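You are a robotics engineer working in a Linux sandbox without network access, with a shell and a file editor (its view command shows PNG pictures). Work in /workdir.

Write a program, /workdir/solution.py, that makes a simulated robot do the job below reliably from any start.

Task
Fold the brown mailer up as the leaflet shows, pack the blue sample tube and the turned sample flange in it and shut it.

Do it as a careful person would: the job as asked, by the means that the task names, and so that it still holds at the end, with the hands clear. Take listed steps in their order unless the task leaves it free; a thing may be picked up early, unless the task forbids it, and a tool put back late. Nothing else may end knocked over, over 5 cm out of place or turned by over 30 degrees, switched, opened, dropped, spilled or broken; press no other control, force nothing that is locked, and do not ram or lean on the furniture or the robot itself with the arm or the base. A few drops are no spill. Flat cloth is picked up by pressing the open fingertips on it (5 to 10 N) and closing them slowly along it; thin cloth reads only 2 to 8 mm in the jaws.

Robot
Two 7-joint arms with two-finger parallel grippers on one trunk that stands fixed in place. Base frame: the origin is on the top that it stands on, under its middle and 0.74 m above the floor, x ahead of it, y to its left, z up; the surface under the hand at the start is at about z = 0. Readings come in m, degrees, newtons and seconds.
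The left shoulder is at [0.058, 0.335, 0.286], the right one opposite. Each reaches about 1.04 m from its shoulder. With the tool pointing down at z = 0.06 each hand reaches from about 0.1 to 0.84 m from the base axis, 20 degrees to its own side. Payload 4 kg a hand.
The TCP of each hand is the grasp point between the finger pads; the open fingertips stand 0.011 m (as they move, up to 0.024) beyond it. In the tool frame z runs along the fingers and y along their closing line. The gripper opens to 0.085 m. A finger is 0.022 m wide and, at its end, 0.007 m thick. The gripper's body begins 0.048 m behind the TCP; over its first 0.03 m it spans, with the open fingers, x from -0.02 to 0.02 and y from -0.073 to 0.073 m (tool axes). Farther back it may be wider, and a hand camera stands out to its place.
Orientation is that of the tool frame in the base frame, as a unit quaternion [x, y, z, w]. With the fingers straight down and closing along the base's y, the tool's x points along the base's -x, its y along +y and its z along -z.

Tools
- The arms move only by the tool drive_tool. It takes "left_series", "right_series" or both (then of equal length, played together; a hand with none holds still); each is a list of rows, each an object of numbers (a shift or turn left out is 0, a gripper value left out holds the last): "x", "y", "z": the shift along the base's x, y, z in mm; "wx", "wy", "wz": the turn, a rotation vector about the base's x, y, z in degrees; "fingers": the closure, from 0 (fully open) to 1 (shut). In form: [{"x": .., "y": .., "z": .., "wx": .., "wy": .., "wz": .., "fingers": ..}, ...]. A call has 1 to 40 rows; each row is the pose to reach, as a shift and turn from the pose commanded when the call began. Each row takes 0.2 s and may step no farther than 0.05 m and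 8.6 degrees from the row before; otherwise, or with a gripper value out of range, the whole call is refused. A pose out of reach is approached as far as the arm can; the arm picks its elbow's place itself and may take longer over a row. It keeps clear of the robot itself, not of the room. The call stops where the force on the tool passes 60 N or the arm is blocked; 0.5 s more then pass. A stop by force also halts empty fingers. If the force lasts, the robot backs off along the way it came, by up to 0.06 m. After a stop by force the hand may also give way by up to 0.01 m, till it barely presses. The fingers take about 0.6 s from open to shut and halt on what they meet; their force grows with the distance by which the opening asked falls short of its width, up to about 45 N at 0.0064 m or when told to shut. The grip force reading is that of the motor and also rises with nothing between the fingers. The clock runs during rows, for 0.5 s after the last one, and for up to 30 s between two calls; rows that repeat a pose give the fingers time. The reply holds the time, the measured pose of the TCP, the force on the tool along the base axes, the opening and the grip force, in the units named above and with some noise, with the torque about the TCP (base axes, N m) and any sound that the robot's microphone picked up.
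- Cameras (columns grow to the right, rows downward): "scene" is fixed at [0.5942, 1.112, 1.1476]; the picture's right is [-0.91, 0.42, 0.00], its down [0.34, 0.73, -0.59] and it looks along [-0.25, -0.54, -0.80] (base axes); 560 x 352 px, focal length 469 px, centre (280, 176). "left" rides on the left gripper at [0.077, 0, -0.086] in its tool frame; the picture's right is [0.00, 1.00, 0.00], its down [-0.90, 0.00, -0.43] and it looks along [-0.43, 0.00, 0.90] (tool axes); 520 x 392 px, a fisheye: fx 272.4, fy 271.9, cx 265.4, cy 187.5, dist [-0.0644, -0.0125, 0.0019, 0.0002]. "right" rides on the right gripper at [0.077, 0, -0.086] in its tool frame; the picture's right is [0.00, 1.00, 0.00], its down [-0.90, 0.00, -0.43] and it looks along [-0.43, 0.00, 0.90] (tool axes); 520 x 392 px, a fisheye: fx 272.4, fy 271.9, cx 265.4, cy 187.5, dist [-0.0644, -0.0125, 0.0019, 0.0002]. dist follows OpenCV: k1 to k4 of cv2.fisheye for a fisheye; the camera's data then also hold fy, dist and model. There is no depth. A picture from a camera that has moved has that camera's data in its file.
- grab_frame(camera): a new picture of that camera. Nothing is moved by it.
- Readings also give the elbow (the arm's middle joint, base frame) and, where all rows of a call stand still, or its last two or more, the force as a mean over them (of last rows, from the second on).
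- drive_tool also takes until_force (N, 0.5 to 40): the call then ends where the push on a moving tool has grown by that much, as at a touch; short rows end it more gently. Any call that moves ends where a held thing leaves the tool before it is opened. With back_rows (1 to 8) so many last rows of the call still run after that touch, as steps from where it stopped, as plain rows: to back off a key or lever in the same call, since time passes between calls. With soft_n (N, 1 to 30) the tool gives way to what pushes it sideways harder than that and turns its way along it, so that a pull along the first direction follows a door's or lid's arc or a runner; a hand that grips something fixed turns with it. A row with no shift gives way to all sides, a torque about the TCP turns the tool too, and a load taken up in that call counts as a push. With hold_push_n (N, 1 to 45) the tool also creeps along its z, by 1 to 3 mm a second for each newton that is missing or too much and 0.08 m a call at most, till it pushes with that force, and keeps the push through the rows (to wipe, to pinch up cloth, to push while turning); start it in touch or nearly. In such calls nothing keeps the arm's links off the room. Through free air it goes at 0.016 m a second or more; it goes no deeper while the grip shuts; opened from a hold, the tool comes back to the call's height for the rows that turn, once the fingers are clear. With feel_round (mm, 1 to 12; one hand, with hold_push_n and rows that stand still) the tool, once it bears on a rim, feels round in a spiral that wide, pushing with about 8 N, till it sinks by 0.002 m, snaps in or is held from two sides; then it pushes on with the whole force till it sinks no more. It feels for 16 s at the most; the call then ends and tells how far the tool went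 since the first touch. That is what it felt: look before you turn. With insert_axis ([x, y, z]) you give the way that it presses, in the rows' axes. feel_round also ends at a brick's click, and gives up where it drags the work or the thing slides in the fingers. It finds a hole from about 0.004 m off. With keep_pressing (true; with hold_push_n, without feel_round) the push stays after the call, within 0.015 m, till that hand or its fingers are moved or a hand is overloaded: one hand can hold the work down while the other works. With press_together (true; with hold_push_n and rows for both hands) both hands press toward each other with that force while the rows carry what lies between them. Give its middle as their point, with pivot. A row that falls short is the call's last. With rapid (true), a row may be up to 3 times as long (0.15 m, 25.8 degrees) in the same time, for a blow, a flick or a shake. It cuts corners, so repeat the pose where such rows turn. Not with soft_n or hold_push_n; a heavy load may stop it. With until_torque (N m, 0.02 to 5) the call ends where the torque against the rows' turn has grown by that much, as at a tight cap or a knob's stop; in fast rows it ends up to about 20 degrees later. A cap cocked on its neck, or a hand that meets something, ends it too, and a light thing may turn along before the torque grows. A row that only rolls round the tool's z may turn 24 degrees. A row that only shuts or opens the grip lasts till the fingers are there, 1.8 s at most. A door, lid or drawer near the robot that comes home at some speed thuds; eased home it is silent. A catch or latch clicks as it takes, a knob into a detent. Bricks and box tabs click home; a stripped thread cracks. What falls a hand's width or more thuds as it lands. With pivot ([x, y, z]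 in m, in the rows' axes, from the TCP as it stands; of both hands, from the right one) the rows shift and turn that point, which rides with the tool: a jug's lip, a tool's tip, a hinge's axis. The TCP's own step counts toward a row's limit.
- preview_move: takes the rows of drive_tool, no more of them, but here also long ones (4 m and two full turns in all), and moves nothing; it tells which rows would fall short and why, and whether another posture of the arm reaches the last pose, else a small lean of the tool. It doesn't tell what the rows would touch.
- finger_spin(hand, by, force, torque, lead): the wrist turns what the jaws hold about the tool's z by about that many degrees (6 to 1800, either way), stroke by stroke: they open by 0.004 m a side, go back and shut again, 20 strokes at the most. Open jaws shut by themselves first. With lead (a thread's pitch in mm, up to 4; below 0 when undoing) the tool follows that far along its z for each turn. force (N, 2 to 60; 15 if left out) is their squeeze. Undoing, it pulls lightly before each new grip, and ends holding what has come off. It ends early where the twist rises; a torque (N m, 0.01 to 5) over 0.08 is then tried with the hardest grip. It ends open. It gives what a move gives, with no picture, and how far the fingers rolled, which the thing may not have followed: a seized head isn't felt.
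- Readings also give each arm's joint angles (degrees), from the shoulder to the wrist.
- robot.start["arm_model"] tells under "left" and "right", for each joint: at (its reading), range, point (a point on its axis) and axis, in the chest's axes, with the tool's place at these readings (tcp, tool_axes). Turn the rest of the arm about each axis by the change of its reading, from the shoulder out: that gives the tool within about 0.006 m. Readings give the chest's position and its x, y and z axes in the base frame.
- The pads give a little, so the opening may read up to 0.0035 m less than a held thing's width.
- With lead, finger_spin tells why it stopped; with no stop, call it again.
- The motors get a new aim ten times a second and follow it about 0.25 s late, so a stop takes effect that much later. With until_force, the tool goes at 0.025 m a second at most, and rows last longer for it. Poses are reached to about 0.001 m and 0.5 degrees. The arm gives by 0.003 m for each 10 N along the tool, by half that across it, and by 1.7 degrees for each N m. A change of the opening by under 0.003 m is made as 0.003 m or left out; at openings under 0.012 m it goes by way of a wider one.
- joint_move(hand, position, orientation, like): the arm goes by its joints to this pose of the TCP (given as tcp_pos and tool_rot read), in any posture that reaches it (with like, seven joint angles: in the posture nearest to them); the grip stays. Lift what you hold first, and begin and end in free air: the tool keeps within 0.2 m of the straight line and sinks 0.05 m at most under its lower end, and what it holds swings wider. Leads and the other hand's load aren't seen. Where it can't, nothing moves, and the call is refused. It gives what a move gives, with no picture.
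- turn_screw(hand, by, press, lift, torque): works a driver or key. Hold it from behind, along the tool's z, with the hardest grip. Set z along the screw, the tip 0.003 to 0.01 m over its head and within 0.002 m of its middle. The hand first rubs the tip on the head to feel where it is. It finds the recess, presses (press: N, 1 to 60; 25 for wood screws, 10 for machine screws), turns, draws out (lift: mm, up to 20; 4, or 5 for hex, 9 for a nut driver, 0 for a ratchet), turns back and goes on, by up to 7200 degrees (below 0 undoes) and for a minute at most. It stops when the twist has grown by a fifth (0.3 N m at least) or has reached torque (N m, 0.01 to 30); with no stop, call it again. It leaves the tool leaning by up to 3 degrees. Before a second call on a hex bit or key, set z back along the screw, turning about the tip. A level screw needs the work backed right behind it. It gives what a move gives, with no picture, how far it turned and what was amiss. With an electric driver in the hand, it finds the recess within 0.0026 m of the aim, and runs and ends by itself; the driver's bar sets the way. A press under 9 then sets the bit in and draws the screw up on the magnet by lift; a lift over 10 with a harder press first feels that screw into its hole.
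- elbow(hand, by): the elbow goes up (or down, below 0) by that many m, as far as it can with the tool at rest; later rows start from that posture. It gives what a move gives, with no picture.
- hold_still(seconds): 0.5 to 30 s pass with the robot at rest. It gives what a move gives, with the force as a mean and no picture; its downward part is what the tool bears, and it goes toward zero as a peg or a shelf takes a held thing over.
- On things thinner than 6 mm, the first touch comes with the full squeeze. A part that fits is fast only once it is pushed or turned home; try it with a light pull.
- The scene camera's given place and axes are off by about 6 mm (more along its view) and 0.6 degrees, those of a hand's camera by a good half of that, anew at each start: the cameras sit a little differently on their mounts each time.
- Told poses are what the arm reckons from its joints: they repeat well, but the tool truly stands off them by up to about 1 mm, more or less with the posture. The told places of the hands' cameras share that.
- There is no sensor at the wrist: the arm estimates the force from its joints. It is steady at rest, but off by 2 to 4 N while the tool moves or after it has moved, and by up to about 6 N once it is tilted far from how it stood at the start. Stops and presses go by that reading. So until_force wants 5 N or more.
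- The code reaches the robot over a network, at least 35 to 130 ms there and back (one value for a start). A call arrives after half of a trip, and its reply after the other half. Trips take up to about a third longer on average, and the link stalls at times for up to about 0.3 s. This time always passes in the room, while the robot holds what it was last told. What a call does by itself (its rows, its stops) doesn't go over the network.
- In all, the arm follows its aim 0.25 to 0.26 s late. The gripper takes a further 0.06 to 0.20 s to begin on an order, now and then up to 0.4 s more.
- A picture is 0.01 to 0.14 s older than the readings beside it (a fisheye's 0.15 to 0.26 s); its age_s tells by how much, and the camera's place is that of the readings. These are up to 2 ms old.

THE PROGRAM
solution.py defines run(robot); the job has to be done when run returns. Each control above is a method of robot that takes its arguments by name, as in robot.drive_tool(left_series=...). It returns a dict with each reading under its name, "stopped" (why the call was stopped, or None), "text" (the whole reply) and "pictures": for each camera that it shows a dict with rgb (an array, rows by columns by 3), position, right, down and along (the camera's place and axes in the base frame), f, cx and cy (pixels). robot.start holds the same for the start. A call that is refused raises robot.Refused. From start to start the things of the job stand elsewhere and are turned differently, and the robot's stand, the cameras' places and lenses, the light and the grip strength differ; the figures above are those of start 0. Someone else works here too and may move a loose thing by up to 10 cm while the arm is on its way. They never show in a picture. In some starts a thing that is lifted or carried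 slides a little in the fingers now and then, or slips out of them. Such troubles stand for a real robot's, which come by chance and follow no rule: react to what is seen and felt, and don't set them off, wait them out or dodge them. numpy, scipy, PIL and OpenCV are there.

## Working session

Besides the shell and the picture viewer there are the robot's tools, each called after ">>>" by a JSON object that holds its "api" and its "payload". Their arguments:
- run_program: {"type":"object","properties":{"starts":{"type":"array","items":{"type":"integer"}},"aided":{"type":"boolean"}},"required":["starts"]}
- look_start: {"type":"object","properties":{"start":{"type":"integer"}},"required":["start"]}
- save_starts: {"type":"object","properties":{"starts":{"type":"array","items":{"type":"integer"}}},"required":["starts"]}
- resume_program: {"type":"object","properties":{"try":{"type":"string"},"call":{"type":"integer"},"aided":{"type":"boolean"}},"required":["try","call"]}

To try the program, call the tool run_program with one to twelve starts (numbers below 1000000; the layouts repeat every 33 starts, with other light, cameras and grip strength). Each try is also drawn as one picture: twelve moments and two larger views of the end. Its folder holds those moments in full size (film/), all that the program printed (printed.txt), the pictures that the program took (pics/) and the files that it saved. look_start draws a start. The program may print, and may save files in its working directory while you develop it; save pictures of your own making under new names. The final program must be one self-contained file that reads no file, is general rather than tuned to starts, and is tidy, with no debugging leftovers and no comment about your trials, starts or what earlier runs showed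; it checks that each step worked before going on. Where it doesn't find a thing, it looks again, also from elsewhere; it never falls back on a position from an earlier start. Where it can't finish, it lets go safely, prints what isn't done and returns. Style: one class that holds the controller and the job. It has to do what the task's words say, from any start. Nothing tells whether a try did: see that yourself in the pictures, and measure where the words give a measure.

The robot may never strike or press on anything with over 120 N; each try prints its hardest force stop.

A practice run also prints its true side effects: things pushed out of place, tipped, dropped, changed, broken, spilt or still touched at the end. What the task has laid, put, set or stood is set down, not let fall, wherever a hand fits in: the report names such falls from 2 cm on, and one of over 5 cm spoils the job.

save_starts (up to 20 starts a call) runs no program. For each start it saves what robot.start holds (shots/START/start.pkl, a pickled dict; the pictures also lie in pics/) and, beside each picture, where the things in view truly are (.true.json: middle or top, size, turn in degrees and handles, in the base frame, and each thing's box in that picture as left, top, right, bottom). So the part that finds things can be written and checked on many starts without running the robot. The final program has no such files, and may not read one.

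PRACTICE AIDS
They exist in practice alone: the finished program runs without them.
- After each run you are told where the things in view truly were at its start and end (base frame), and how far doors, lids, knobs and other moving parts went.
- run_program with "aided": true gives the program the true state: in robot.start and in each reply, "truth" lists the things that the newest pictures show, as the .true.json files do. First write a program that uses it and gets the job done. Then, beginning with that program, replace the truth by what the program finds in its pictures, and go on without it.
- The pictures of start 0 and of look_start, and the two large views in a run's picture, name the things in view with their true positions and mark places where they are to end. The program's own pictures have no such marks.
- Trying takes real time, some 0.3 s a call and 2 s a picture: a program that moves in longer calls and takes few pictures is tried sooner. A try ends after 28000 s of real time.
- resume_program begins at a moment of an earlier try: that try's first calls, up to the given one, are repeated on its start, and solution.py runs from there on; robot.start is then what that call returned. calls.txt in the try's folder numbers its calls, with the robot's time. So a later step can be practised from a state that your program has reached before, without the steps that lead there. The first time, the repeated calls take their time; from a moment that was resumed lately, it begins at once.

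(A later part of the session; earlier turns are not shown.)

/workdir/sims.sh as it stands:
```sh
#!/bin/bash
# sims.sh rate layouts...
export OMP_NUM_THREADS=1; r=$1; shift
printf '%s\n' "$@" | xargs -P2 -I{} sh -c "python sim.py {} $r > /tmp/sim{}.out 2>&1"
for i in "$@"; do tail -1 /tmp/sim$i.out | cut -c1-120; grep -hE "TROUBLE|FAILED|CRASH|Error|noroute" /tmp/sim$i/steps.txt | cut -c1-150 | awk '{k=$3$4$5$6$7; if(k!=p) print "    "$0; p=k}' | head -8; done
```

```bash
cd /workdir; export OMP_NUM_THREADS=1; sed -n 55,85p sim.py | cut -c1-220; cat src/h_find.py
```

```text
        for _,P,col,hull in sorted(things,key=lambda t:-t[0]): poly(P,col,hull)
        pic['rgb']=np.clip(im+s.rng.normal(size=im.shape[:2])[...,None]*1.5,0,255).astype(np.uint8); return pic
    def grab_frame(s,camera): s.t+=0.2; return {"truth":s.truth() if AID else None,"pictures":{camera:s.draw(camera)}}
def main(i,rate=0.):
    w=World(i); sp=importlib.util.spec_from_file_location('sol',os.environ.get('SOL','/workdir/solution.py')); m=importlib.util.module_from_spec(sp); sp.loader.exec_module(m); J=m.MailerJob
    os.makedirs(f'/tmp/sim{i}',exist_ok=True); os.chdir(f'/tmp/sim{i}'); os.system('rm -f *'); rng=w.rng
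    init,stroke,push,let_go,perform=J.__init__,J.stroke,J.push,J.let_go,J.perform; now={}
    def _init(s,r): init(s,r); w.job=s
    def _perform(s,f,wk,k,h): now.update(f=f,k=k); print(f't{w.t:.0f}',f.name,'err',L((s.pose-w.pose)*1000),flush=True); shove(); return perform(s,f,wk,k,h)
    def shove():
        if rng.random()<rate/2: w.pose=w.pose+np.r_[0.06*heading(rng.uniform(0,360)),0.1]; print('   SHOVED')
    def _stroke(s,h,keys):
        stroke(s,h,keys)
        if now and len(keys)==len(now['k'])-1 and keys[-1] is now['k'][-1]:
            f=now['f']
            if rng.random()<rate: print('   SPOILT')
            else:
                new={k:v+rng.normal()*2 for k,v in f.shapes[-1].items() if abs(v-f.shapes[0].get(k,0))>3 or k in f.least}; w.shape.update(new); s.clicks+=f.tabs
            w.pose=w.pose+rng.normal(size=3)*[0.002,0.002,0.015]
    def _push(s,h,k,i,way,t): push(s,h,k,i,way,t); w.pose=way[-1]+rng.normal(size=3)*[0.001,0.001,0.003]*len(way)*1.2
    def _let_go(s,key):
        if np.linalg.norm(s.pose-now.get('held',s.pose))>0.004: w.pose=w.pose+s.pose-now['held']+rng.normal(size=3)*[0.002,0.002,0.015]
        let_go(s,key)
    take=J.take_hold
    def _take(s,*a): take(s,*a); now['held']=s.pose.copy()
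    J.__init__,J.stroke,J.push,J.let_go,J.perform,J.take_hold=_init,_stroke,_push,_let_go,_perform,_take; J.feel_edge=lambda s,*a:None
    t0=time.process_time(); m.run(w); print('RESULT',i,'t%.0f cpu%.0f'%(w.t,time.process_time()-t0),'rss',resource.getrusage(0).ru_maxrss//1000,w.warn[:3],{k:round(v) for k,v in w.shape.items() if v<80},[L(local(w.pose,q
if __name__=='__main__': main(int(sys.argv[1]),*map(float,sys.argv[2:]))
    def survey(self):
        """Look at all of the table, calibrate the cameras on the blank and find everything."""
        views = [self.view(camera, picture) for camera, picture in self.robot.start["pictures"].items()]
        self.table = self.find_table(views)[0]
        self.leaflet = self.find_leaflet(views)[0]
        for hand in HANDS:
            self.move(hand, np.maximum(self.aim[hand][0], [-9, -9, 0.33]))
            self.straighten(hand)
        cells = placed(self.table, lattice((0.3, 0.66, 0), (0.03, 0.03, 1)))
        cells = cells[(self.room_distance(cells) > 0.02) & (self.trunk_distance(cells) > 0.03)]
        for _ in range(5):
            unseen = cells[~self.shown(views, cells, 0.003)]
            if len(unseen) > 0.03 * len(cells):
                views += self.look(unseen)
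        views.append(self.grab("scene"))
        self.table = self.find_table(views)[0]
        self.leaflet = self.find_leaflet(views)[0]
        self.pose, score = self.find_mailer(views)
        if score < 0.4:
            raise Failed("the mailer is not to be found")
        close, self.located = [], True
        for hand in HANDS * 3:
            close += self.look(placed(self.pose, card_points({}, 20, filled=False)), close, [hand])
        close.append(self.grab("scene"))
        self.pose = self.fit(close, self.find_mailer(close, self.pose)[0], self.shape, {}).pose
        views = [self.remounted(view, self.mounts) for view in views + close]
        self.leaflet = self.find_leaflet(views)[0]
        for name in ITEM_SIZES:
            self.refind(name, self.find_item(views, name)[0])
        self.map_clutter(views)

    @staticmethod
    def shown(views, points, grain):
        """Which points some view shows with pixels no coarser than a length."""
        return np.any([(sampled(view["seen"], project(view, points)) > 0.9)
                       & (np.linalg.norm(points - view["position"], axis=-1) < grain * view["f"])
                       for view in views], axis=0)

    def map_clutter(self, views):
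        """Keep away from wherever no view shows the bare mat, unless it is something known that is there."""
        points = placed(self.table, TABLE_CELLS)
        bare = np.max([sampled(view["plain"], project(view, points)) * self.shown([view], points, 0.0035)
                       for view in views], axis=0) > 0.2
        known = np.minimum.reduce([
            cKDTree(placed(self.pose, card_points({}, 8))).query(points)[0], self.item_distance(points),
            self.room_distance(points), self.trunk_distance(points) - 0.04, self.table_margin(points) - 0.01]) < 0.03
        blobs, _ = ndimage.label(ndimage.binary_closing(~bare & ~known))
        taken = (blobs > 0) & (np.bincount(blobs.ravel())[blobs] > 3)
        if taken.any():
            self.clutter = ndimage.distance_transform_edt(~taken) / 100

    def refind(self, name, near, views=()):
        """Measure a thing that should be near a pose from close by; look further and further till it is found.

        One that has been laid into the mailer and shows nowhere else is hidden in there.
        """
        views, laid = list(views), near
        for span in (0.03, 0.03, 0.13, 0.13, None, None, None, None):
            if views:
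                pose, score = self.find_item(views, name, near if span else None, span)
                near = pose if score > 0.4 else near
                if score > 0.5 and self.shown(views, pose[None] * [1, 1, 0], 0.0017)[0]:
                    self.items[name] = pose
                    return
            around = placed(near, lattice((span or 0.3, span or 0.3, 0), [(span or 0.3) / 4] * 3))
            views += self.look(around[self.table_margin(around) > -0.03], views)
        if name not in self.items or not self.in_mailer(laid):
            raise Failed(f"the {name} is not to be found")
        self.items[name] = laid

    def has_moved(self, name, pose, view):
        """Whether a view fails to show a thing to pack where it is thought to be."""
        found, score = self.find_item([view], name, pose, 0.03)
        error = found - pose
        error[2] = wrap(2 * error[2]) / 2 * (name == "tube")
        return score < 0.3 or np.linalg.norm(error * [1, 1, 0.05]) > 0.011

    def glance(self, hand):
        """Make sure, with a hand's camera, that the mailer has not been moved. A doubt that a closer look
        has cleared is not raised again."""
        views = [self.grab(hand)]
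        pose, _, score = self.align(views, self.pose, self.shape)
        if (apart(pose, self.pose) > 0.012 and score - self.likeness(views, self.pose, self.shape) > 2000
                and (self.alarm is None or apart(self.alarm, self.pose) > 0.008)):
            self.alarm = self.pose
            raise Failed("the mailer is not where it was")

    def measure(self, views, pose, shapes):
        """Fit the mailer near a pose to some views. It may have any of some shapes, most likely the first."""
        angles = {name: [shape[name] for shape in shapes] for name in FOLDED}
        worked = [name for name in FOLDED if np.ptp(angles[name]) > 8]
        pose, shape, _ = max((self.align(views, pose, shape) for shape in shapes),
                             key=lambda found: found[2] + 150 * (found[1] == shapes[0]))
        pose, shape, _ = self.align(views, pose, shape, worked)
        for name in worked:
            shape = self.scan(views, pose, shape, name, np.arange(min(angles[name]), max(angles[name]), 12))
        pose, shape, _ = self.align(views, pose, shape, worked)
        return self.fit(views, pose, shape, {name: 15 if name in worked else 3 for name in FOLDED
                                             if name in worked or shape[name]})

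    def locate(self, creases=()):
        """Measure the mailer's pose and shape, with a close look at some creases. Where the model does not
        fit the views, search round about and look again."""
        shapes, views = [self.shape, *self.other_shapes], []
        for least in (0.8, 0.75, 0.65, 0.5, 0.5):
            for _ in range(1 if views else 2):
                views += self.look(placed(self.pose, card_points(shapes[0], 20, filled=False)), views)
            if creases:
                frames = panel_frames(shapes[0])
                views += self.look(placed(self.pose, np.vstack([
                    panel_points(name, 15, False) @ frames[name][0].T + frames[name][1]
                    for name in creases]) / 1000), views)
            views.append(self.grab("scene"))
            found = self.measure(views, self.pose, shapes)
            if found.share < least:
                other = self.measure(views, self.find_mailer(views, self.pose)[0], shapes)
                found = max(found, other, key=lambda fit: fit.share)
            self.located = found.share > 0.5
            if not self.located:
                views = []
                continue
            self.pose, self.shape = found.pose, found.shape
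            if found.share >= least and found.doubt < 3:
                self.other_shapes = []
                return
        raise Failed("the mailer cannot be made out")
```

```bash
cd /workdir; export OMP_NUM_THREADS=1; time (NOAID=1 SOL=/workdir/final_077.py bash sims.sh 0 29 9 2>&1 | grep -v "No such file"); grep -hE "Trouble|Giving|folded|Error" /tmp/sim29.out /tmp/sim9.out | head
```

```text
RESULT 29 t1216 cpu103 rss 380 [] {} ['27,-4,0', '-29,-30,0']
RESULT 9 t1348 cpu90 rss 359 [] {} ['28,-1,0', '-34,-26,0']
The mailer is folded, packed and shut.
The mailer is folded, packed and shut.
real	1m45.054s
user	3m12.898s
sys	0m1.667s
```

>>> {"api": "run_program", "payload": {"starts": [161,166,168,171,174,176,183,190]}}

```text
start 161: the program ran to its end; ended at 1396 s after 791 calls; force stops 0; side effects: none; picture: runs/077_start161/film.png
truly, at the start (base frame, m): brown mailer middle [0.205, 0.155, 0.002], turned 132.0 degrees; blue sample tube middle [0.178, 0.412, 0.01], turned 26.0 degrees; brown mailer inside top [0.202, 0.153, 0.003], turned 132.0 degrees; turned sample flange middle [0.094, -0.173, 0.009], turned 49.0 degrees; brown mailer left inner wall middle [0.342, 0.004, 0.002], turned to 0.0 degrees (shut 90.0, open 0.0); tape measure middle [0.54, 0.71, 0.033], turned -120.0 degrees; brown mailer left wall top middle [0.319, 0.029, 0.002], turned to 0.0 degrees (shut 90.0, open 0.0); brown mailer left outer wall middle [0.296, 0.055, 0.002], turned to -0.0 degrees (shut 90.0, open 0.0); brown mailer left front ear middle [0.356, 0.122, 0.002], turned to -0.0 degrees (shut 90.0, open 0.0); brown mailer left back ear middle [0.224, 0.002, 0.002], turned to 0.0 degrees (shut 90.0, open 0.0); brown mailer front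 wall middle [0.272, 0.216, 0.002], turned to 0.0 degrees (shut 90.0, open 0.0); brown mailer left lid wing middle [0.149, -0.051, 0.002], turned to 0.0 degrees (shut 90.0, open 0.0); brown mailer back wall middle [0.138, 0.095, 0.002], turned to -0.0 degrees (shut 90.0, open 0.0); leaflet middle [0.583, 0.262, 0.133], turned -87.0 degrees; brown mailer lid middle [0.072, 0.035, 0.002], turned to -0.0 degrees (shut 90.0, open 0.0); brown mailer right front ear middle [0.187, 0.309, 0.002], turned to -0.0 degrees (shut 90.0, open 0.0)
truly, at the end (base frame, m): brown mailer left wall top middle [0.328, 0.013, 0.065], turned to 86.5 degrees (shut 90.0, open 0.0); brown mailer right wall top middle [0.251, -0.172, 0.065], turned to 90.3 degrees (shut 90.0, open 0.0); brown mailer left lid wing middle [0.326, 0.006, 0.039], turned to 89.1 degrees (shut 90.0, open 0.0); brown mailer left inner wall middle [0.327, 0.01, 0.034], turned to 92.9 degrees (shut 90.0, open 0.0); brown mailer left outer wall middle [0.329, 0.016, 0.033], turned to 89.6 degrees (shut 90.0, open 0.0); brown mailer right lid wing middle [0.255, -0.165, 0.039], turned to 89.0 degrees (shut 90.0, open 0.0); brown mailer lid middle [0.29, -0.079, 0.062], turned to 91.1 degrees (shut 90.0, open 0.0); brown mailer right outer wall middle [0.25, -0.175, 0.033], turned to 89.6 degrees (shut 90.0, open 0.0); brown mailer right inner wall middle [0.253, -0.168, 0.034], turned to 89.1 degrees (shut 90.0, open 0.0); brown mailer front wall middle [0.235, -0.056, 0.033], turned to 89.2 degrees (shut 90.0, open 0.0); brown mailer tuck flap middle [0.238, -0.058, 0.032], turned to 88.5 degrees (shut 90.0, open 0.0); brown mailer back wall middle [0.344, -0.102, 0.033], turned to 91.2 degrees (shut 90.0, open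 0.0); leaflet middle [0.583, 0.262, 0.133], turned -87.0 degrees
truly, parts that move: brown mailer left inner wall turns from 90 (shut) to 0 (open) degrees: 0 at the start, -0.1 to 109.1 on the way, 92.9 at the end; brown mailer left wall top turns from 90 (shut) to 0 (open) degrees: 0 at the start, -0.1 to 96.7 on the way, 86.5 at the end; brown mailer left outer wall turns from 90 (shut) to 0 (open) degrees: -0 at the start, -0 to 90.6 on the way, 89.6 at the end; brown mailer left front ear turns from 90 (shut) to 0 (open) degrees: -0 at the start, -23.9 to 147.1 on the way, 89.5 at the end; brown mailer left back ear turns from 90 (shut) to 0 (open) degrees: 0 at the start, -39.5 to 144.2 on the way, 89.5 at the end; brown mailer front wall turns from 90 (shut) to 0 (open) degrees: 0 at the start, 0 to 145 on the way, 89.2 at the end; brown mailer left lid wing turns from 90 (shut) to 0 (open) degrees: 0 at the start, 0 to 142.3 on the way, 89.1 at the end; brown mailer back wall turns from 90 (shut) to 0 (open) degrees: -0 at the start, -0.1 to 149.7 on the way, 91.2 at the end
The mailer is folded, packed and shut.

start 166: the program ran to its end; ended at 1556 s after 827 calls; force stops 0; side effects: none; picture: runs/077_start166/film.png
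truly, at the start (base frame, m): brown mailer middle [0.127, -0.152, 0.002], turned -93.0 degrees; blue sample tube middle [0.146, 0.229, 0.01], turned -54.0 degrees; brown mailer inside top [0.131, -0.152, 0.003], turned -93.0 degrees; turned sample flange middle [0.251, -0.355, 0.009], turned 55.0 degrees; leaflet middle [0.565, -0.238, 0.133], turned -98.0 degrees; brown mailer tuck flap middle [0.391, -0.166, 0.002], turned to -0.0 degrees (shut 90.0, open 0.0); brown mailer left lid wing middle [0.313, -0.046, 0.002], turned to 0.0 degrees (shut 90.0, open 0.0); brown mailer lid middle [0.306, -0.161, 0.002], turned to -0.0 degrees (shut 90.0, open 0.0); brown mailer left back ear middle [0.222, -0.03, 0.002], turned to 0.0 degrees (shut 90.0, open 0.0); brown mailer right lid wing middle [0.301, -0.276, 0.002], turned to 0.0 degrees (shut 90.0, open 0.0); brown mailer back wall middle [0.217, -0.157, 0.002], turned to -0.0 degrees (shut 90.0, open 0.0)
truly, at the end (base frame, m): brown mailer right wall top middle [0.393, 0.304, 0.065], turned to 89.8 degrees (shut 90.0, open 0.0); brown mailer left wall top middle [0.451, 0.112, 0.065], turned to 86.4 degrees (shut 90.0, open 0.0); brown mailer lid middle [0.422, 0.208, 0.063], turned to 90.8 degrees (shut 90.0, open 0.0); brown mailer right lid wing middle [0.395, 0.297, 0.039], turned to 89.0 degrees (shut 90.0, open 0.0); brown mailer right inner wall middle [0.395, 0.3, 0.034], turned to 89.6 degrees (shut 90.0, open 0.0); brown mailer right outer wall middle [0.393, 0.307, 0.033], turned to 89.6 degrees (shut 90.0, open 0.0); brown mailer left lid wing middle [0.449, 0.12, 0.039], turned to 89.0 degrees (shut 90.0, open 0.0); brown mailer left inner wall middle [0.45, 0.116, 0.034], turned to 92.9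 degrees (shut 90.0, open 0.0); brown mailer left outer wall middle [0.452, 0.109, 0.033], turned to 89.6 degrees (shut 90.0, open 0.0); brown mailer tuck flap middle [0.476, 0.224, 0.032], turned to 88.8 degrees (shut 90.0, open 0.0); brown mailer front wall middle [0.479, 0.225, 0.033], turned to 89.2 degrees (shut 90.0, open 0.0); brown mailer back wall middle [0.366, 0.191, 0.033], turned to 91.2 degrees (shut 90.0, open 0.0); tape measure middle [0.54, 0.41, 0.033], turned -120.0 degrees; leaflet middle [0.565, -0.238, 0.133], turned -98.0 degrees
truly, parts that move: brown mailer tuck flap turns from 90 (shut) to 0 (open) degrees: -0 at the start, -32.5 to 124.5 on the way, 88.8 at the end; brown mailer left lid wing turns from 90 (shut) to 0 (open) degrees: 0 at the start, -0.7 to 141.5 on the way, 89 at the end; brown mailer lid turns from 90 (shut) to 0 (open) degrees: -0 at the start, -63.2 to 90.8 on the way, 90.8 at the end; brown mailer left back ear turns from 90 (shut) to 0 (open) degrees: 0 at the start, -38.5 to 144.1 on the way, 89.5 at the end; brown mailer right lid wing turns from 90 (shut) to 0 (open) degrees: 0 at the start, 0 to 144.6 on the way, 89 at the end; brown mailer back wall turns from 90 (shut) to 0 (open) degrees: -0 at the start, -0.1 to 149.5 on the way, 91.2 at the end; brown mailer left outer wall turns from 90 (shut) to 0 (open) degrees: -0 at the start, -0.1 to 90.9 on the way, 89.6 at the end; brown mailer left wall top turns from 90 (shut) to 0 (open) degrees: 0 at the start, 0 to 97.6 on the way, 86.4 at the end
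The mailer is folded, packed and shut.

start 168: the program ran to its end; ended at 1420 s after 794 calls; force stops 0; side effects: none; picture: runs/077_start168/film.png
truly, at the start (base frame, m): brown mailer middle [0.212, -0.092, 0.002], turned 136.0 degrees; blue sample tube middle [0.319, 0.095, 0.01], turned -171.0 degrees; brown mailer inside top [0.209, -0.095, 0.003], turned 136.0 degrees; turned sample flange middle [0.089, -0.595, 0.009], turned 84.0 degrees; brown mailer left front ear middle [0.365, -0.115, 0.002], turned to -0.0 degrees (shut 90.0, open 0.0); brown mailer front wall middle [0.275, -0.027, 0.002], turned to 0.0 degrees (shut 90.0, open 0.0); tape measure middle [0.54, 0.31, 0.033], turned -120.0 degrees; leaflet middle [0.544, -0.367, 0.133], turned -89.0 degrees; brown mailer left wall top middle [0.335, -0.21, 0.002], turned to 0.0 degrees (shut 90.0, open 0.0); brown mailer left inner wall middle [0.36, -0.233, 0.002], turned to 0.0 degrees (shut 90.0, open 0.0); brown mailer left outer wall middle [0.31, -0.186, 0.002], turned to -0.0 degrees (shut 90.0, open 0.0)
truly, at the end (base frame, m): brown mailer left wall top middle [0.312, 0.003, 0.065], turned to 90.2 degrees (shut 90.0, open 0.0); brown mailer right wall top middle [0.271, -0.193, 0.065], turned to 88.7 degrees (shut 90.0, open 0.0); brown mailer left lid wing middle [0.311, -0.005, 0.039], turned to 89.0 degrees (shut 90.0, open 0.0); brown mailer left outer wall middle [0.313, 0.006, 0.033], turned to 89.6 degrees (shut 90.0, open 0.0); brown mailer left inner wall middle [0.312, -0.001, 0.034], turned to 89.1 degrees (shut 90.0, open 0.0); brown mailer lid middle [0.292, -0.095, 0.062], turned to 91.1 degrees (shut 90.0, open 0.0); brown mailer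 right lid wing middle [0.273, -0.185, 0.039], turned to 89.1 degrees (shut 90.0, open 0.0); brown mailer right outer wall middle [0.27, -0.196, 0.033], turned to 89.6 degrees (shut 90.0, open 0.0); brown mailer right inner wall middle [0.272, -0.189, 0.034], turned to 90.7 degrees (shut 90.0, open 0.0); brown mailer front wall middle [0.234, -0.083, 0.033], turned to 89.2 degrees (shut 90.0, open 0.0); brown mailer tuck flap middle [0.236, -0.083, 0.032], turned to 88.5 degrees (shut 90.0, open 0.0); brown mailer back wall middle [0.349, -0.107, 0.033], turned to 91.2 degrees (shut 90.0, open 0.0); leaflet middle [0.544, -0.367, 0.133], turned -89.0 degrees; tape measure middle [0.54, 0.31, 0.033], turned -120.0 degrees
truly, parts that move: brown mailer left front ear turns from 90 (shut) to 0 (open) degrees: -0 at the start, -26.5 to 143.9 on the way, 89.5 at the end; brown mailer front wall turns from 90 (shut) to 0 (open) degrees: 0 at the start, 0 to 146 on the way, 89.2 at the end; brown mailer left wall top turns from 90 (shut) to 0 (open) degrees: 0 at the start, 0 to 97.8 on the way, 90.2 at the end; brown mailer left inner wall turns from 90 (shut) to 0 (open) degrees: 0 at the start, 0 to 98.5 on the way, 89.1 at the end; brown mailer left outer wall turns from 90 (shut) to 0 (open) degrees: -0 at the start, -0.1 to 90.7 on the way, 89.6 at the end; brown mailer back wall turns from 90 (shut) to 0 (open) degrees: -0 at the start, -0.1 to 150 on the way, 91.2 at the end; brown mailer right back ear turns from 90 (shut) to 0 (open) degrees: 0 at the start, -40.6 to 142.9 on the way, 89.5 at the end; brown mailer lid turns from 90 (shut) to 0 (open) degrees: -0 at the start, -62.5 to 91.1 on the way, 91.1 at the end
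The mailer is folded, packed and shut.

start 171: the program ran to its end; ended at 1397 s after 803 calls; force stops 0; side effects: none; picture: runs/077_start171/film.png
truly, at the start (base frame, m): brown mailer middle [0.339, 0.408, 0.002], turned -109.0 degrees; blue sample tube middle [0.587, 0.635, 0.01], turned -137.0 degrees; brown mailer inside top [0.343, 0.406, 0.003], turned -109.0 degrees; turned sample flange middle [0.09, 0.144, 0.009], turned 179.0 degrees; leaflet middle [0.573, 0.048, 0.133], turned -142.0 degrees; brown mailer right lid wing middle [0.472, 0.24, 0.002], turned to 0.0 degrees (shut 90.0, open 0.0); brown mailer back wall middle [0.425, 0.378, 0.002], turned to -0.0 degrees (shut 90.0, open 0.0); brown mailer right back ear middle [0.382, 0.259, 0.002], turned to 0.0 degrees (shut 90.0, open 0.0); brown mailer left back ear middle [0.465, 0.498, 0.002], turned to 0.0 degrees (shut 90.0, open 0.0); brown mailer left outer wall middle [0.383, 0.535, 0.002], turned to -0.0 degrees (shut 90.0, open 0.0); brown mailer front wall middle [0.254, 0.437, 0.002], turned to 0.0 degrees (shut 90.0, open 0.0); brown mailer left wall top middle [0.395, 0.568, 0.002], turned to 0.0 degrees (shut 90.0, open 0.0); brown mailer lid middle [0.509, 0.349, 0.002], turned to -0.0 degrees (shut 90.0, open 0.0); brown mailer right inner wall middle [0.272, 0.215, 0.002], turned to 0.0 degrees (shut 90.0, open 0.0); brown mailer left front ear middle [0.296, 0.556, 0.002], turned to -0.0 degrees (shut 90.0, open 0.0); brown mailer left lid wing middle [0.547, 0.458, 0.002], turned to 0.0 degrees (shut 90.0, open 0.0)
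truly, at the end (base frame, m): brown mailer right wall top middle [0.307, 0.017, 0.065], turned to 90.6 degrees (shut 90.0, open 0.0); brown mailer left wall top middle [0.264, 0.213, 0.065], turned to 87.1 degrees (shut 90.0, open 0.0); brown mailer right lid wing middle [0.306, 0.025, 0.039], turned to 89.0 degrees (shut 90.0, open 0.0); brown mailer right outer wall middle [0.308, 0.014, 0.033], turned to 89.6 degrees (shut 90.0, open 0.0); brown mailer right inner wall middle [0.306, 0.021, 0.033], turned to 88.8 degrees (shut 90.0, open 0.0); brown mailer lid middle [0.286, 0.115, 0.062], turned to 91.1 degrees (shut 90.0, open 0.0); brown mailer left lid wing middle [0.266, 0.205, 0.039], turned to 89.1 degrees (shut 90.0, open 0.0); brown mailer left inner wall middle [0.265, 0.209, 0.034], turned to 92.3 degrees (shut 90.0, open 0.0); brown mailer left outer wall middle [0.263, 0.216, 0.033], turned to 89.6 degrees (shut 90.0, open 0.0); brown mailer front wall middle [0.227, 0.102, 0.033], turned to 89.2 degrees (shut 90.0, open 0.0); brown mailer tuck flap middle [0.23, 0.103, 0.032], turned to 88.5 degrees (shut 90.0, open 0.0); brown mailer back wall middle [0.342, 0.127, 0.033], turned to 91.2 degrees (shut 90.0, open 0.0); leaflet middle [0.573, 0.048, 0.133], turned -142.0 degrees
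truly, parts that move: brown mailer right lid wing turns from 90 (shut) to 0 (open) degrees: 0 at the start, 0 to 147.3 on the way, 89 at the end; brown mailer back wall turns from 90 (shut) to 0 (open) degrees: -0 at the start, -0 to 147.1 on the way, 91.2 at the end; brown mailer right back ear turns from 90 (shut) to 0 (open) degrees: 0 at the start, -27.9 to 142 on the way, 89.5 at the end; brown mailer left back ear turns from 90 (shut) to 0 (open) degrees: 0 at the start, -27.9 to 144.5 on the way, 89.5 at the end; brown mailer left outer wall turns from 90 (shut) to 0 (open) degrees: -0 at the start, -0 to 90.5 on the way, 89.6 at the end; brown mailer front wall turns from 90 (shut) to 0 (open) degrees: 0 at the start, 0 to 147.8 on the way, 89.2 at the end; brown mailer left wall top turns from 90 (shut) to 0 (open) degrees: 0 at the start, -0.1 to 97.8 on the way, 87.1 at the end; brown mailer lid turns from 90 (shut) to 0 (open) degrees: -0 at the start, -63.1 to 91.1 on the way, 91.1 at the end
The mailer is folded, packed and shut.

start 174: the program ran to its end; ended at 1459 s after 817 calls; force stops 0; side effects: none; picture: runs/077_start174/film.png
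truly, at the start (base frame, m): brown mailer middle [0.264, 0.391, 0.002], turned -161.0 degrees; blue sample tube middle [0.615, 0.447, 0.01], turned -124.0 degrees; brown mailer inside top [0.266, 0.387, 0.003], turned -161.0 degrees; turned sample flange middle [0.08, 0.128, 0.009], turned -170.0 degrees; leaflet middle [0.474, 0.02, 0.133], turned -149.0 degrees; brown mailer left front ear middle [0.355, 0.517, 0.002], turned to -0.0 degrees (shut 90.0, open 0.0); brown mailer left wall top middle [0.425, 0.447, 0.002], turned to 0.0 degrees (shut 90.0, open 0.0); brown mailer left inner wall middle [0.457, 0.458, 0.002], turned to 0.0 degrees (shut 90.0, open 0.0); brown mailer left outer wall middle [0.392, 0.435, 0.002], turned to -0.0 degrees (shut 90.0, open 0.0); brown mailer front wall middle [0.235, 0.476, 0.002], turned to 0.0 degrees (shut 90.0, open 0.0); brown mailer left back ear middle [0.413, 0.348, 0.002], turned to 0.0 degrees (shut 90.0, open 0.0); brown mailer tuck flap middle [0.351, 0.141, 0.002], turned to -0.0 degrees (shut 90.0, open 0.0); brown mailer back wall middle [0.294, 0.305, 0.002], turned to -0.0 degrees (shut 90.0, open 0.0); brown mailer lid middle [0.323, 0.222, 0.002], turned to -0.0 degrees (shut 90.0, open 0.0); brown mailer left lid wing middle [0.432, 0.259, 0.002], turned to 0.0 degrees (shut 90.0, open 0.0); brown mailer right lid wing middle [0.214, 0.183, 0.002], turned to 0.0 degrees (shut 90.0, open 0.0)
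truly, at the end (base frame, m): brown mailer left wall top middle [0.326, 0.3, 0.065], turned to 87.2 degrees (shut 90.0, open 0.0); brown mailer right wall top middle [0.456, 0.452, 0.064], turned to 91.1 degrees (shut 90.0, open 0.0); brown mailer left lid wing middle [0.331, 0.306, 0.039], turned to 89.1 degrees (shut 90.0, open 0.0); brown mailer left inner wall middle [0.329, 0.303, 0.034], turned to 92.1 degrees (shut 90.0, open 0.0); brown mailer left outer wall middle [0.324, 0.297, 0.033], turned to 89.6 degrees (shut 90.0, open 0.0); brown mailer lid middle [0.391, 0.376, 0.062], turned to 91.2 degrees (shut 90.0, open 0.0); brown mailer right lid wing middle [0.451, 0.447, 0.039], turned to 89.0 degrees (shut 90.0, open 0.0); brown mailer right outer wall middle [0.459, 0.455, 0.033], turned to 89.6 degrees (shut 90.0, open 0.0); brown mailer right inner wall middle [0.454, 0.449, 0.033], turned to 88.2 degrees (shut 90.0, open 0.0); brown mailer back wall middle [0.347, 0.414, 0.033], turned to 91.1 degrees (shut 90.0, open 0.0); brown mailer tuck flap middle [0.434, 0.339, 0.032], turned to 88.4 degrees (shut 90.0, open 0.0); brown mailer front wall middle [0.436, 0.337, 0.033], turned to 89.3 degrees (shut 90.0, open 0.0); leaflet middle [0.474, 0.02, 0.133], turned -149.0 degrees
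truly, parts that move: brown mailer left front ear turns from 90 (shut) to 0 (open) degrees: -0 at the start, -46.4 to 143.8 on the way, 89.5 at the end; brown mailer left wall top turns from 90 (shut) to 0 (open) degrees: 0 at the start, 0 to 97.9 on the way, 87.2 at the end; brown mailer left inner wall turns from 90 (shut) to 0 (open) degrees: 0 at the start, -0.1 to 109.5 on the way, 92.1 at the end; brown mailer left outer wall turns from 90 (shut) to 0 (open) degrees: -0 at the start, -0 to 90.5 on the way, 89.6 at the end; brown mailer front wall turns from 90 (shut) to 0 (open) degrees: 0 at the start, 0 to 151.5 on the way, 89.3 at the end; brown mailer left back ear turns from 90 (shut) to 0 (open) degrees: 0 at the start, -37.4 to 142.2 on the way, 89.5 at the end; brown mailer tuck flap turns from 90 (shut) to 0 (open) degrees: -0 at the start, -32.6 to 122.3 on the way, 88.4 at the end; brown mailer back wall turns from 90 (shut) to 0 (open) degrees: -0 at the start, -0 to 149.2 on the way, 91.1 at the end
The mailer is folded, packed and shut.

start 176: the program ran to its end; ended at 1818 s after 1017 calls; force stops 0; side effects: none; picture: runs/077_start176/film.png
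truly, at the start (base frame, m): brown mailer middle [0.065, 0.161, 0.002], turned 24.0 degrees; blue sample tube middle [0.272, 0.438, 0.01], turned -35.0 degrees; brown mailer inside top [0.063, 0.165, 0.003], turned 24.0 degrees; turned sample flange middle [0.22, -0.124, 0.009], turned 162.0 degrees; tape measure middle [0.49, 0.66, 0.033], turned -120.0 degrees; leaflet middle [0.481, 0.181, 0.133], turned -84.0 degrees; brown mailer right front ear middle [0.216, 0.132, 0.002], turned to -0.0 degrees (shut 90.0, open 0.0); brown mailer right inner wall middle [0.251, 0.245, 0.002], turned to 0.0 degrees (shut 90.0, open 0.0); brown mailer right wall top middle [0.22, 0.231, 0.002], turned to 0.0 degrees (shut 90.0, open 0.0); brown mailer right outer wall middle [0.188, 0.217, 0.002], turned to -0.0 degrees (shut 90.0, open 0.0); brown mailer front wall middle [0.102, 0.079, 0.002], turned to 0.0 degrees (shut 90.0, open 0.0); brown mailer right back ear middle [0.143, 0.294, 0.002], turned to 0.0 degrees (shut 90.0, open 0.0)
truly, at the end (base frame, m): brown mailer left wall top middle [0.336, -0.045, 0.065], turned to 87.3 degrees (shut 90.0, open 0.0); brown mailer right wall top middle [0.264, -0.232, 0.065], turned to 89.1 degrees (shut 90.0, open 0.0); brown mailer left lid wing middle [0.333, -0.052, 0.039], turned to 89.1 degrees (shut 90.0, open 0.0); brown mailer left inner wall middle [0.334, -0.049, 0.034], turned to 92.0 degrees (shut 90.0, open 0.0); brown mailer left outer wall middle [0.337, -0.042, 0.033], turned to 89.6 degrees (shut 90.0, open 0.0); brown mailer lid middle [0.3, -0.139, 0.062], turned to 91.1 degrees (shut 90.0, open 0.0); brown mailer right lid wing middle [0.267, -0.225, 0.039], turned to 89.1 degrees (shut 90.0, open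 0.0); brown mailer right inner wall middle [0.265, -0.228, 0.034], turned to 90.2 degrees (shut 90.0, open 0.0); brown mailer right outer wall middle [0.262, -0.235, 0.033], turned to 89.6 degrees (shut 90.0, open 0.0); brown mailer front wall middle [0.244, -0.117, 0.033], turned to 89.2 degrees (shut 90.0, open 0.0); brown mailer tuck flap middle [0.247, -0.118, 0.032], turned to 88.5 degrees (shut 90.0, open 0.0); brown mailer back wall middle [0.354, -0.159, 0.033], turned to 91.2 degrees (shut 90.0, open 0.0); leaflet middle [0.481, 0.181, 0.133], turned -84.0 degrees
truly, parts that move: brown mailer right front ear turns from 90 (shut) to 0 (open) degrees: -0 at the start, -43.8 to 147.6 on the way, 89.5 at the end; brown mailer right inner wall turns from 90 (shut) to 0 (open) degrees: 0 at the start, 0 to 109.5 on the way, 90.2 at the end; brown mailer right wall top turns from 90 (shut) to 0 (open) degrees: 0 at the start, -0.1 to 99.4 on the way, 89.1 at the end; brown mailer right outer wall turns from 90 (shut) to 0 (open) degrees: -0 at the start, -0.1 to 90.4 on the way, 89.6 at the end; brown mailer front wall turns from 90 (shut) to 0 (open) degrees: 0 at the start, -0.1 to 150.9 on the way, 89.2 at the end; brown mailer right back ear turns from 90 (shut) to 0 (open) degrees: 0 at the start, -28.2 to 140.6 on the way, 89.5 at the end; brown mailer left front ear turns from 90 (shut) to 0 (open) degrees: -0 at the start, -43.8 to 144.7 on the way, 89.5 at the end; brown mailer back wall turns from 90 (shut) to 0 (open) degrees: -0 at the start, -0.1 to 147.2 on the way, 91.2 at the end
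The mailer is folded, packed and shut.

start 183: the program ran to its end; ended at 1409 s after 819 calls; force stops 0; side effects: none; picture: runs/077_start183/film.png
truly, at the start (base frame, m): brown mailer middle [0.286, 0.335, 0.002], turned 177.0 degrees; blue sample tube middle [0.486, 0.524, 0.01], turned -80.0 degrees; brown mailer inside top [0.286, 0.331, 0.003], turned 177.0 degrees; turned sample flange middle [0.009, 0.189, 0.009], turned -91.0 degrees; leaflet middle [0.531, 0.041, 0.133], turned -137.0 degrees; brown mailer left front ear middle [0.416, 0.418, 0.002], turned to -0.0 degrees (shut 90.0, open 0.0); brown mailer left inner wall middle [0.49, 0.325, 0.002], turned to 0.0 degrees (shut 90.0, open 0.0); brown mailer left wall top middle [0.456, 0.327, 0.002], turned to 0.0 degrees (shut 90.0, open 0.0); brown mailer left outer wall middle [0.421, 0.329, 0.002], turned to -0.0 degrees (shut 90.0, open 0.0); brown mailer tuck flap middle [0.274, 0.07, 0.002], turned to -0.0 degrees (shut 90.0, open 0.0); brown mailer front wall middle [0.29, 0.425, 0.002], turned to 0.0 degrees (shut 90.0, open 0.0); brown mailer left lid wing middle [0.393, 0.15, 0.002], turned to 0.0 degrees (shut 90.0, open 0.0); brown mailer lid middle [0.278, 0.156, 0.002], turned to -0.0 degrees (shut 90.0, open 0.0); brown mailer left back ear middle [0.408, 0.24, 0.002], turned to 0.0 degrees (shut 90.0, open 0.0); brown mailer back wall middle [0.282, 0.244, 0.002], turned to -0.0 degrees (shut 90.0, open 0.0); brown mailer right lid wing middle [0.163, 0.16, 0.002], turned to 0.0 degrees (shut 90.0, open 0.0)
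truly, at the end (base frame, m): brown mailer right wall top middle [0.466, 0.379, 0.065], turned to 89.9 degrees (shut 90.0, open 0.0); brown mailer right lid wing middle [0.46, 0.374, 0.039], turned to 89.0 degrees (shut 90.0, open 0.0); brown mailer right outer wall middle [0.469, 0.381, 0.033], turned to 89.6 degrees (shut 90.0, open 0.0); brown mailer right inner wall middle [0.463, 0.376, 0.034], turned to 89.4 degrees (shut 90.0, open 0.0); brown mailer lid middle [0.389, 0.315, 0.062], turned to 91.1 degrees (shut 90.0, open 0.0); brown mailer left wall top middle [0.312, 0.25, 0.065], turned to 89.1 degrees (shut 90.0, open 0.0); brown mailer front wall middle [0.427, 0.269, 0.033], turned to 89.2 degrees (shut 90.0, open 0.0); brown mailer left lid wing middle [0.318, 0.256, 0.039], turned to 89.1 degrees (shut 90.0, open 0.0); brown mailer tuck flap middle [0.425, 0.271, 0.032], turned to 88.5 degrees (shut 90.0, open 0.0); brown mailer left inner wall middle [0.315, 0.253, 0.034], turned to 90.2 degrees (shut 90.0, open 0.0); brown mailer left outer wall middle [0.31, 0.248, 0.033], turned to 89.6 degrees (shut 90.0, open 0.0); brown mailer back wall middle [0.352, 0.359, 0.033], turned to 91.2 degrees (shut 90.0, open 0.0); leaflet middle [0.531, 0.041, 0.133], turned -137.0 degrees; tape measure middle [0.884, 0.403, 0.033], turned -165.0 degrees
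truly, parts that move: brown mailer left front ear turns from 90 (shut) to 0 (open) degrees: -0 at the start, -39.6 to 147.7 on the way, 89.5 at the end; brown mailer left inner wall turns from 90 (shut) to 0 (open) degrees: 0 at the start, 0 to 109.6 on the way, 90.2 at the end; brown mailer left wall top turns from 90 (shut) to 0 (open) degrees: 0 at the start, -0.1 to 98.2 on the way, 89.1 at the end; brown mailer left outer wall turns from 90 (shut) to 0 (open) degrees: -0 at the start, -0 to 90.5 on the way, 89.6 at the end; brown mailer tuck flap turns from 90 (shut) to 0 (open) degrees: -0 at the start, -29 to 115.5 on the way, 88.5 at the end; brown mailer front wall turns from 90 (shut) to 0 (open) degrees: 0 at the start, 0 to 149.8 on the way, 89.2 at the end; brown mailer left lid wing turns from 90 (shut) to 0 (open) degrees: 0 at the start, 0 to 143.7 on the way, 89.1 at the end; brown mailer lid turns from 90 (shut) to 0 (open) degrees: -0 at the start, -63.2 to 91.1 on the way, 91.1 at the end
The mailer is folded, packed and shut.

start 190: the program ran to its end; ended at 1436 s after 811 calls; force stops 0; side effects: none; picture: runs/077_start190/film.png
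truly, at the start (base frame, m): brown mailer middle [0.287, 0.407, 0.002], turned -25.0 degrees; blue sample tube middle [0.438, 0.726, 0.01], turned 119.0 degrees; brown mailer inside top [0.289, 0.411, 0.003], turned -25.0 degrees; turned sample flange middle [0.022, 0.238, 0.009], turned 49.0 degrees; leaflet middle [0.52, 0.047, 0.133], turned -135.0 degrees; brown mailer left lid wing middle [0.258, 0.619, 0.002], turned to 0.0 degrees (shut 90.0, open 0.0); brown mailer right front ear middle [0.364, 0.273, 0.002], turned to -0.0 degrees (shut 90.0, open 0.0); brown mailer tuck flap middle [0.398, 0.648, 0.002], turned to -0.0 degrees (shut 90.0, open 0.0); brown mailer left back ear middle [0.21, 0.541, 0.002], turned to 0.0 degrees (shut 90.0, open 0.0); brown mailer lid middle [0.362, 0.57, 0.002], turned to -0.0 degrees (shut 90.0, open 0.0); brown mailer right inner wall middle [0.473, 0.322, 0.002], turned to 0.0 degrees (shut 90.0, open 0.0); brown mailer right wall top middle [0.441, 0.336, 0.002], turned to 0.0 degrees (shut 90.0, open 0.0); brown mailer front wall middle [0.249, 0.325, 0.002], turned to 0.0 degrees (shut 90.0, open 0.0); brown mailer right outer wall middle [0.41, 0.351, 0.002], turned to -0.0 degrees (shut 90.0, open 0.0); brown mailer left inner wall middle [0.102, 0.493, 0.002], turned to -0.0 degrees (shut 90.0, open 0.0); brown mailer left wall top middle [0.133, 0.478, 0.002], turned to -0.0 degrees (shut 90.0, open 0.0)
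truly, at the end (base frame, m): brown mailer left wall top middle [0.333, 0.297, 0.065], turned to 87.3 degrees (shut 90.0, open 0.0); brown mailer right wall top middle [0.461, 0.451, 0.065], turned to 89.4 degrees (shut 90.0, open 0.0); brown mailer left lid wing middle [0.337, 0.304, 0.039], turned to 89.1 degrees (shut 90.0, open 0.0); brown mailer left inner wall middle [0.335, 0.3, 0.034], turned to 92.0 degrees (shut 90.0, open 0.0); brown mailer right lid wing middle [0.455, 0.446, 0.039], turned to 89.0 degrees (shut 90.0, open 0.0); brown mailer lid middle [0.396, 0.375, 0.062], turned to 91.1 degrees (shut 90.0, open 0.0); brown mailer left outer wall middle [0.33, 0.295, 0.033], turned to 89.6 degrees (shut 90.0, open 0.0); brown mailer front wall middle [0.442, 0.336, 0.033], turned to 89.2 degrees (shut 90.0, open 0.0); brown mailer tuck flap middle [0.44, 0.338, 0.032], turned to 88.5 degrees (shut 90.0, open 0.0); brown mailer right outer wall middle [0.463, 0.454, 0.033], turned to 89.6 degrees (shut 90.0, open 0.0); brown mailer right inner wall middle [0.458, 0.449, 0.034], turned to 90.0 degrees (shut 90.0, open 0.0); leaflet middle [0.52, 0.047, 0.133], turned -135.0 degrees; brown mailer back wall middle [0.352, 0.412, 0.033], turned to 91.2 degrees (shut 90.0, open 0.0)
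truly, parts that move: brown mailer left lid wing turns from 90 (shut) to 0 (open) degrees: 0 at the start, 0 to 145.1 on the way, 89.1 at the end; brown mailer right front ear turns from 90 (shut) to 0 (open) degrees: -0 at the start, -35.2 to 144.4 on the way, 89.5 at the end; brown mailer tuck flap turns from 90 (shut) to 0 (open) degrees: -0 at the start, -32.5 to 117 on the way, 88.5 at the end; brown mailer left back ear turns from 90 (shut) to 0 (open) degrees: 0 at the start, -29 to 144.3 on the way, 89.5 at the end; brown mailer lid turns from 90 (shut) to 0 (open) degrees: -0 at the start, -63.7 to 91.1 on the way, 91.1 at the end; brown mailer right inner wall turns from 90 (shut) to 0 (open) degrees: 0 at the start, 0 to 109.7 on the way, 90 at the end; brown mailer right wall top turns from 90 (shut) to 0 (open) degrees: 0 at the start, 0 to 98.8 on the way, 89.4 at the end; brown mailer front wall turns from 90 (shut) to 0 (open) degrees: 0 at the start, 0 to 148.7 on the way, 89.2 at the end
The mailer is folded, packed and shut.
```

```bash
cd /workdir; ls runs/077_start161/pics | grep png | tail -16 | tr '\n' ' '; echo; tail -52 runs/077_start161/calls.txt | grep -n grab | tr '\n' ';'
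cat > mont.py <<'E'
import sys,glob,cv2,numpy as np,os
tiles=[]
for d in sys.argv[2:]:
    f=sorted(glob.glob(d+'/pics/*.png'),key=lambda p:int(os.path.basename(p).split('_')[0]))
    # the last scene picture before the closing stroke, and the hand picture after it (the look into the box)
    scenes=[i for i,p in enumerate(f) if 'scene' in p]
    p=f[scenes[-2]+1]
    im=cv2.imread(p); im=cv2.resize(im,(416,314)); cv2.putText(im,d.split('start')[1]+' '+os.path.basename(p),(5,18),0,0.55,(0,255,255),2); tiles.append(im)
while len(tiles)%4: tiles.append(tiles[0]*0)
cv2.imwrite(sys.argv[1],np.vstack([np.hstack(tiles[i:i+4]) for i in range(0,len(tiles),4)]))
E
python mont.py /tmp/inside.png runs/076_start132 runs/076_start137 runs/077_start*
```

```text
763_left.png 765_left.png 767_right.png 768_scene.png 772_left.png 781_left.png 788_left.png 790_right.png 792_left.png 793_scene.png 798_left.png 805_right.png 830_right.png 832_left.png 834_right.png 835_scene.png 
5:744 1324.8 s grab_frame;7:746 1325.9 s grab_frame;9:748 1328.4 s grab_frame;10:749 1328.5 s grab_frame;15:754 1339.9 s grab_frame;22:761 1350.1 s grab_frame;47:786 1388.8 s grab_frame;49:788 1391.0 s grab_frame;51:790 1395.9 s grab_frame;52:791 1396.0 s grab_frame;
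```

View /tmp/inside.png

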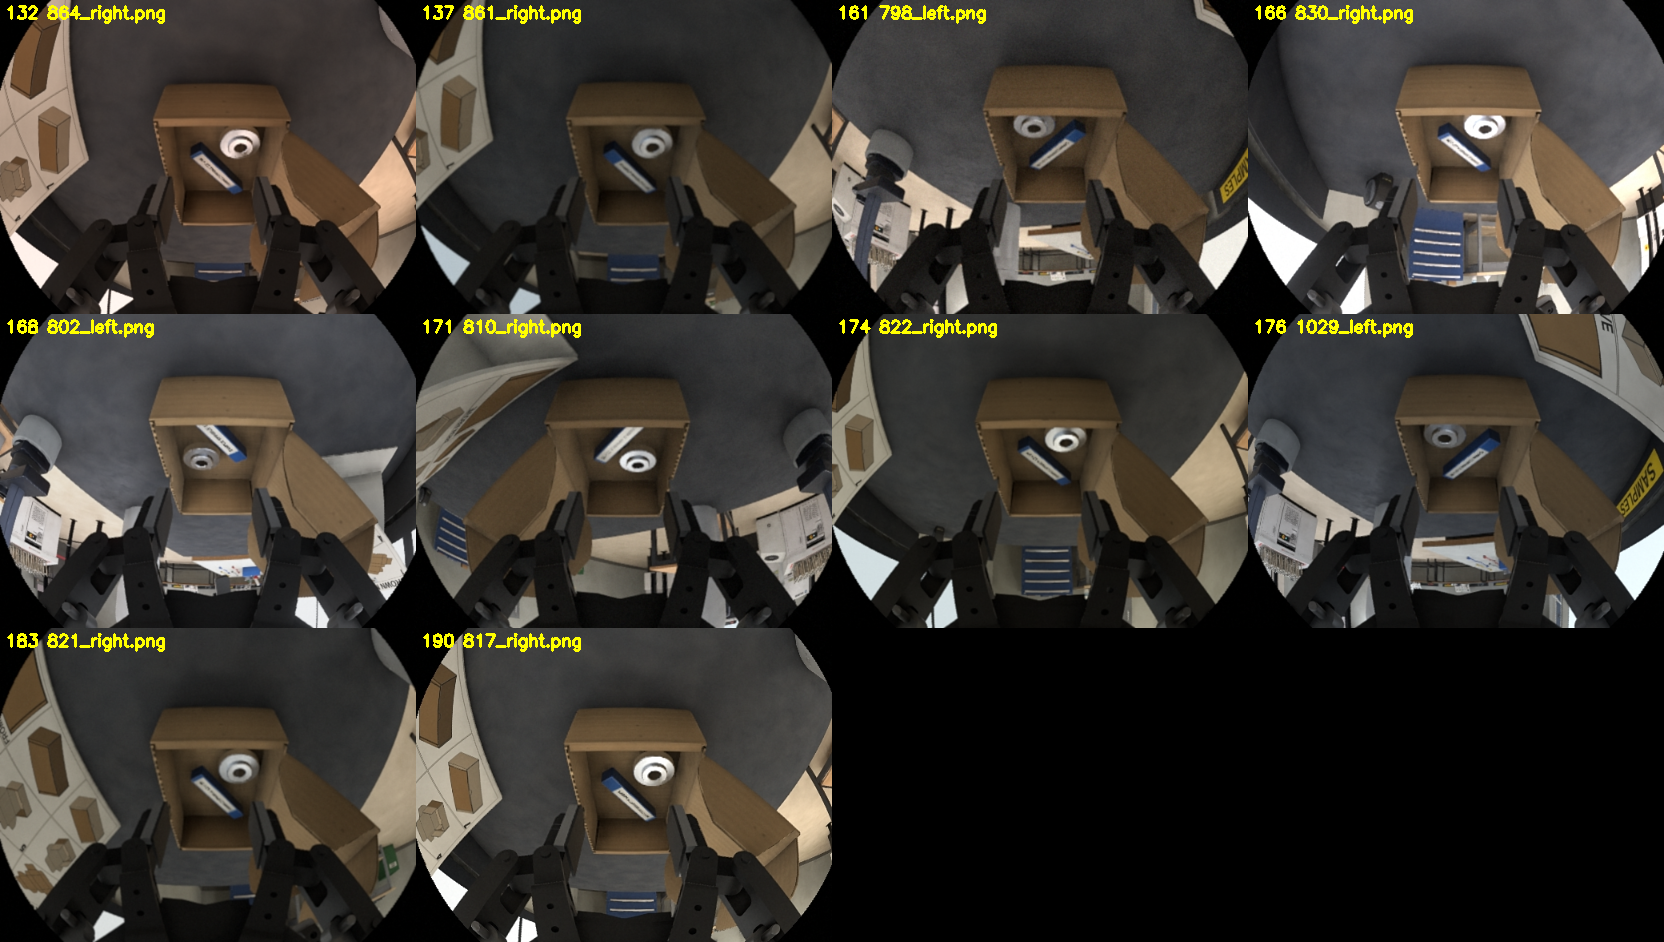

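```bash
cd /workdir; cmp solution.py final_077.py && cmp solution.py runs/077_start161/solution.py && echo same
```

```text
same
```

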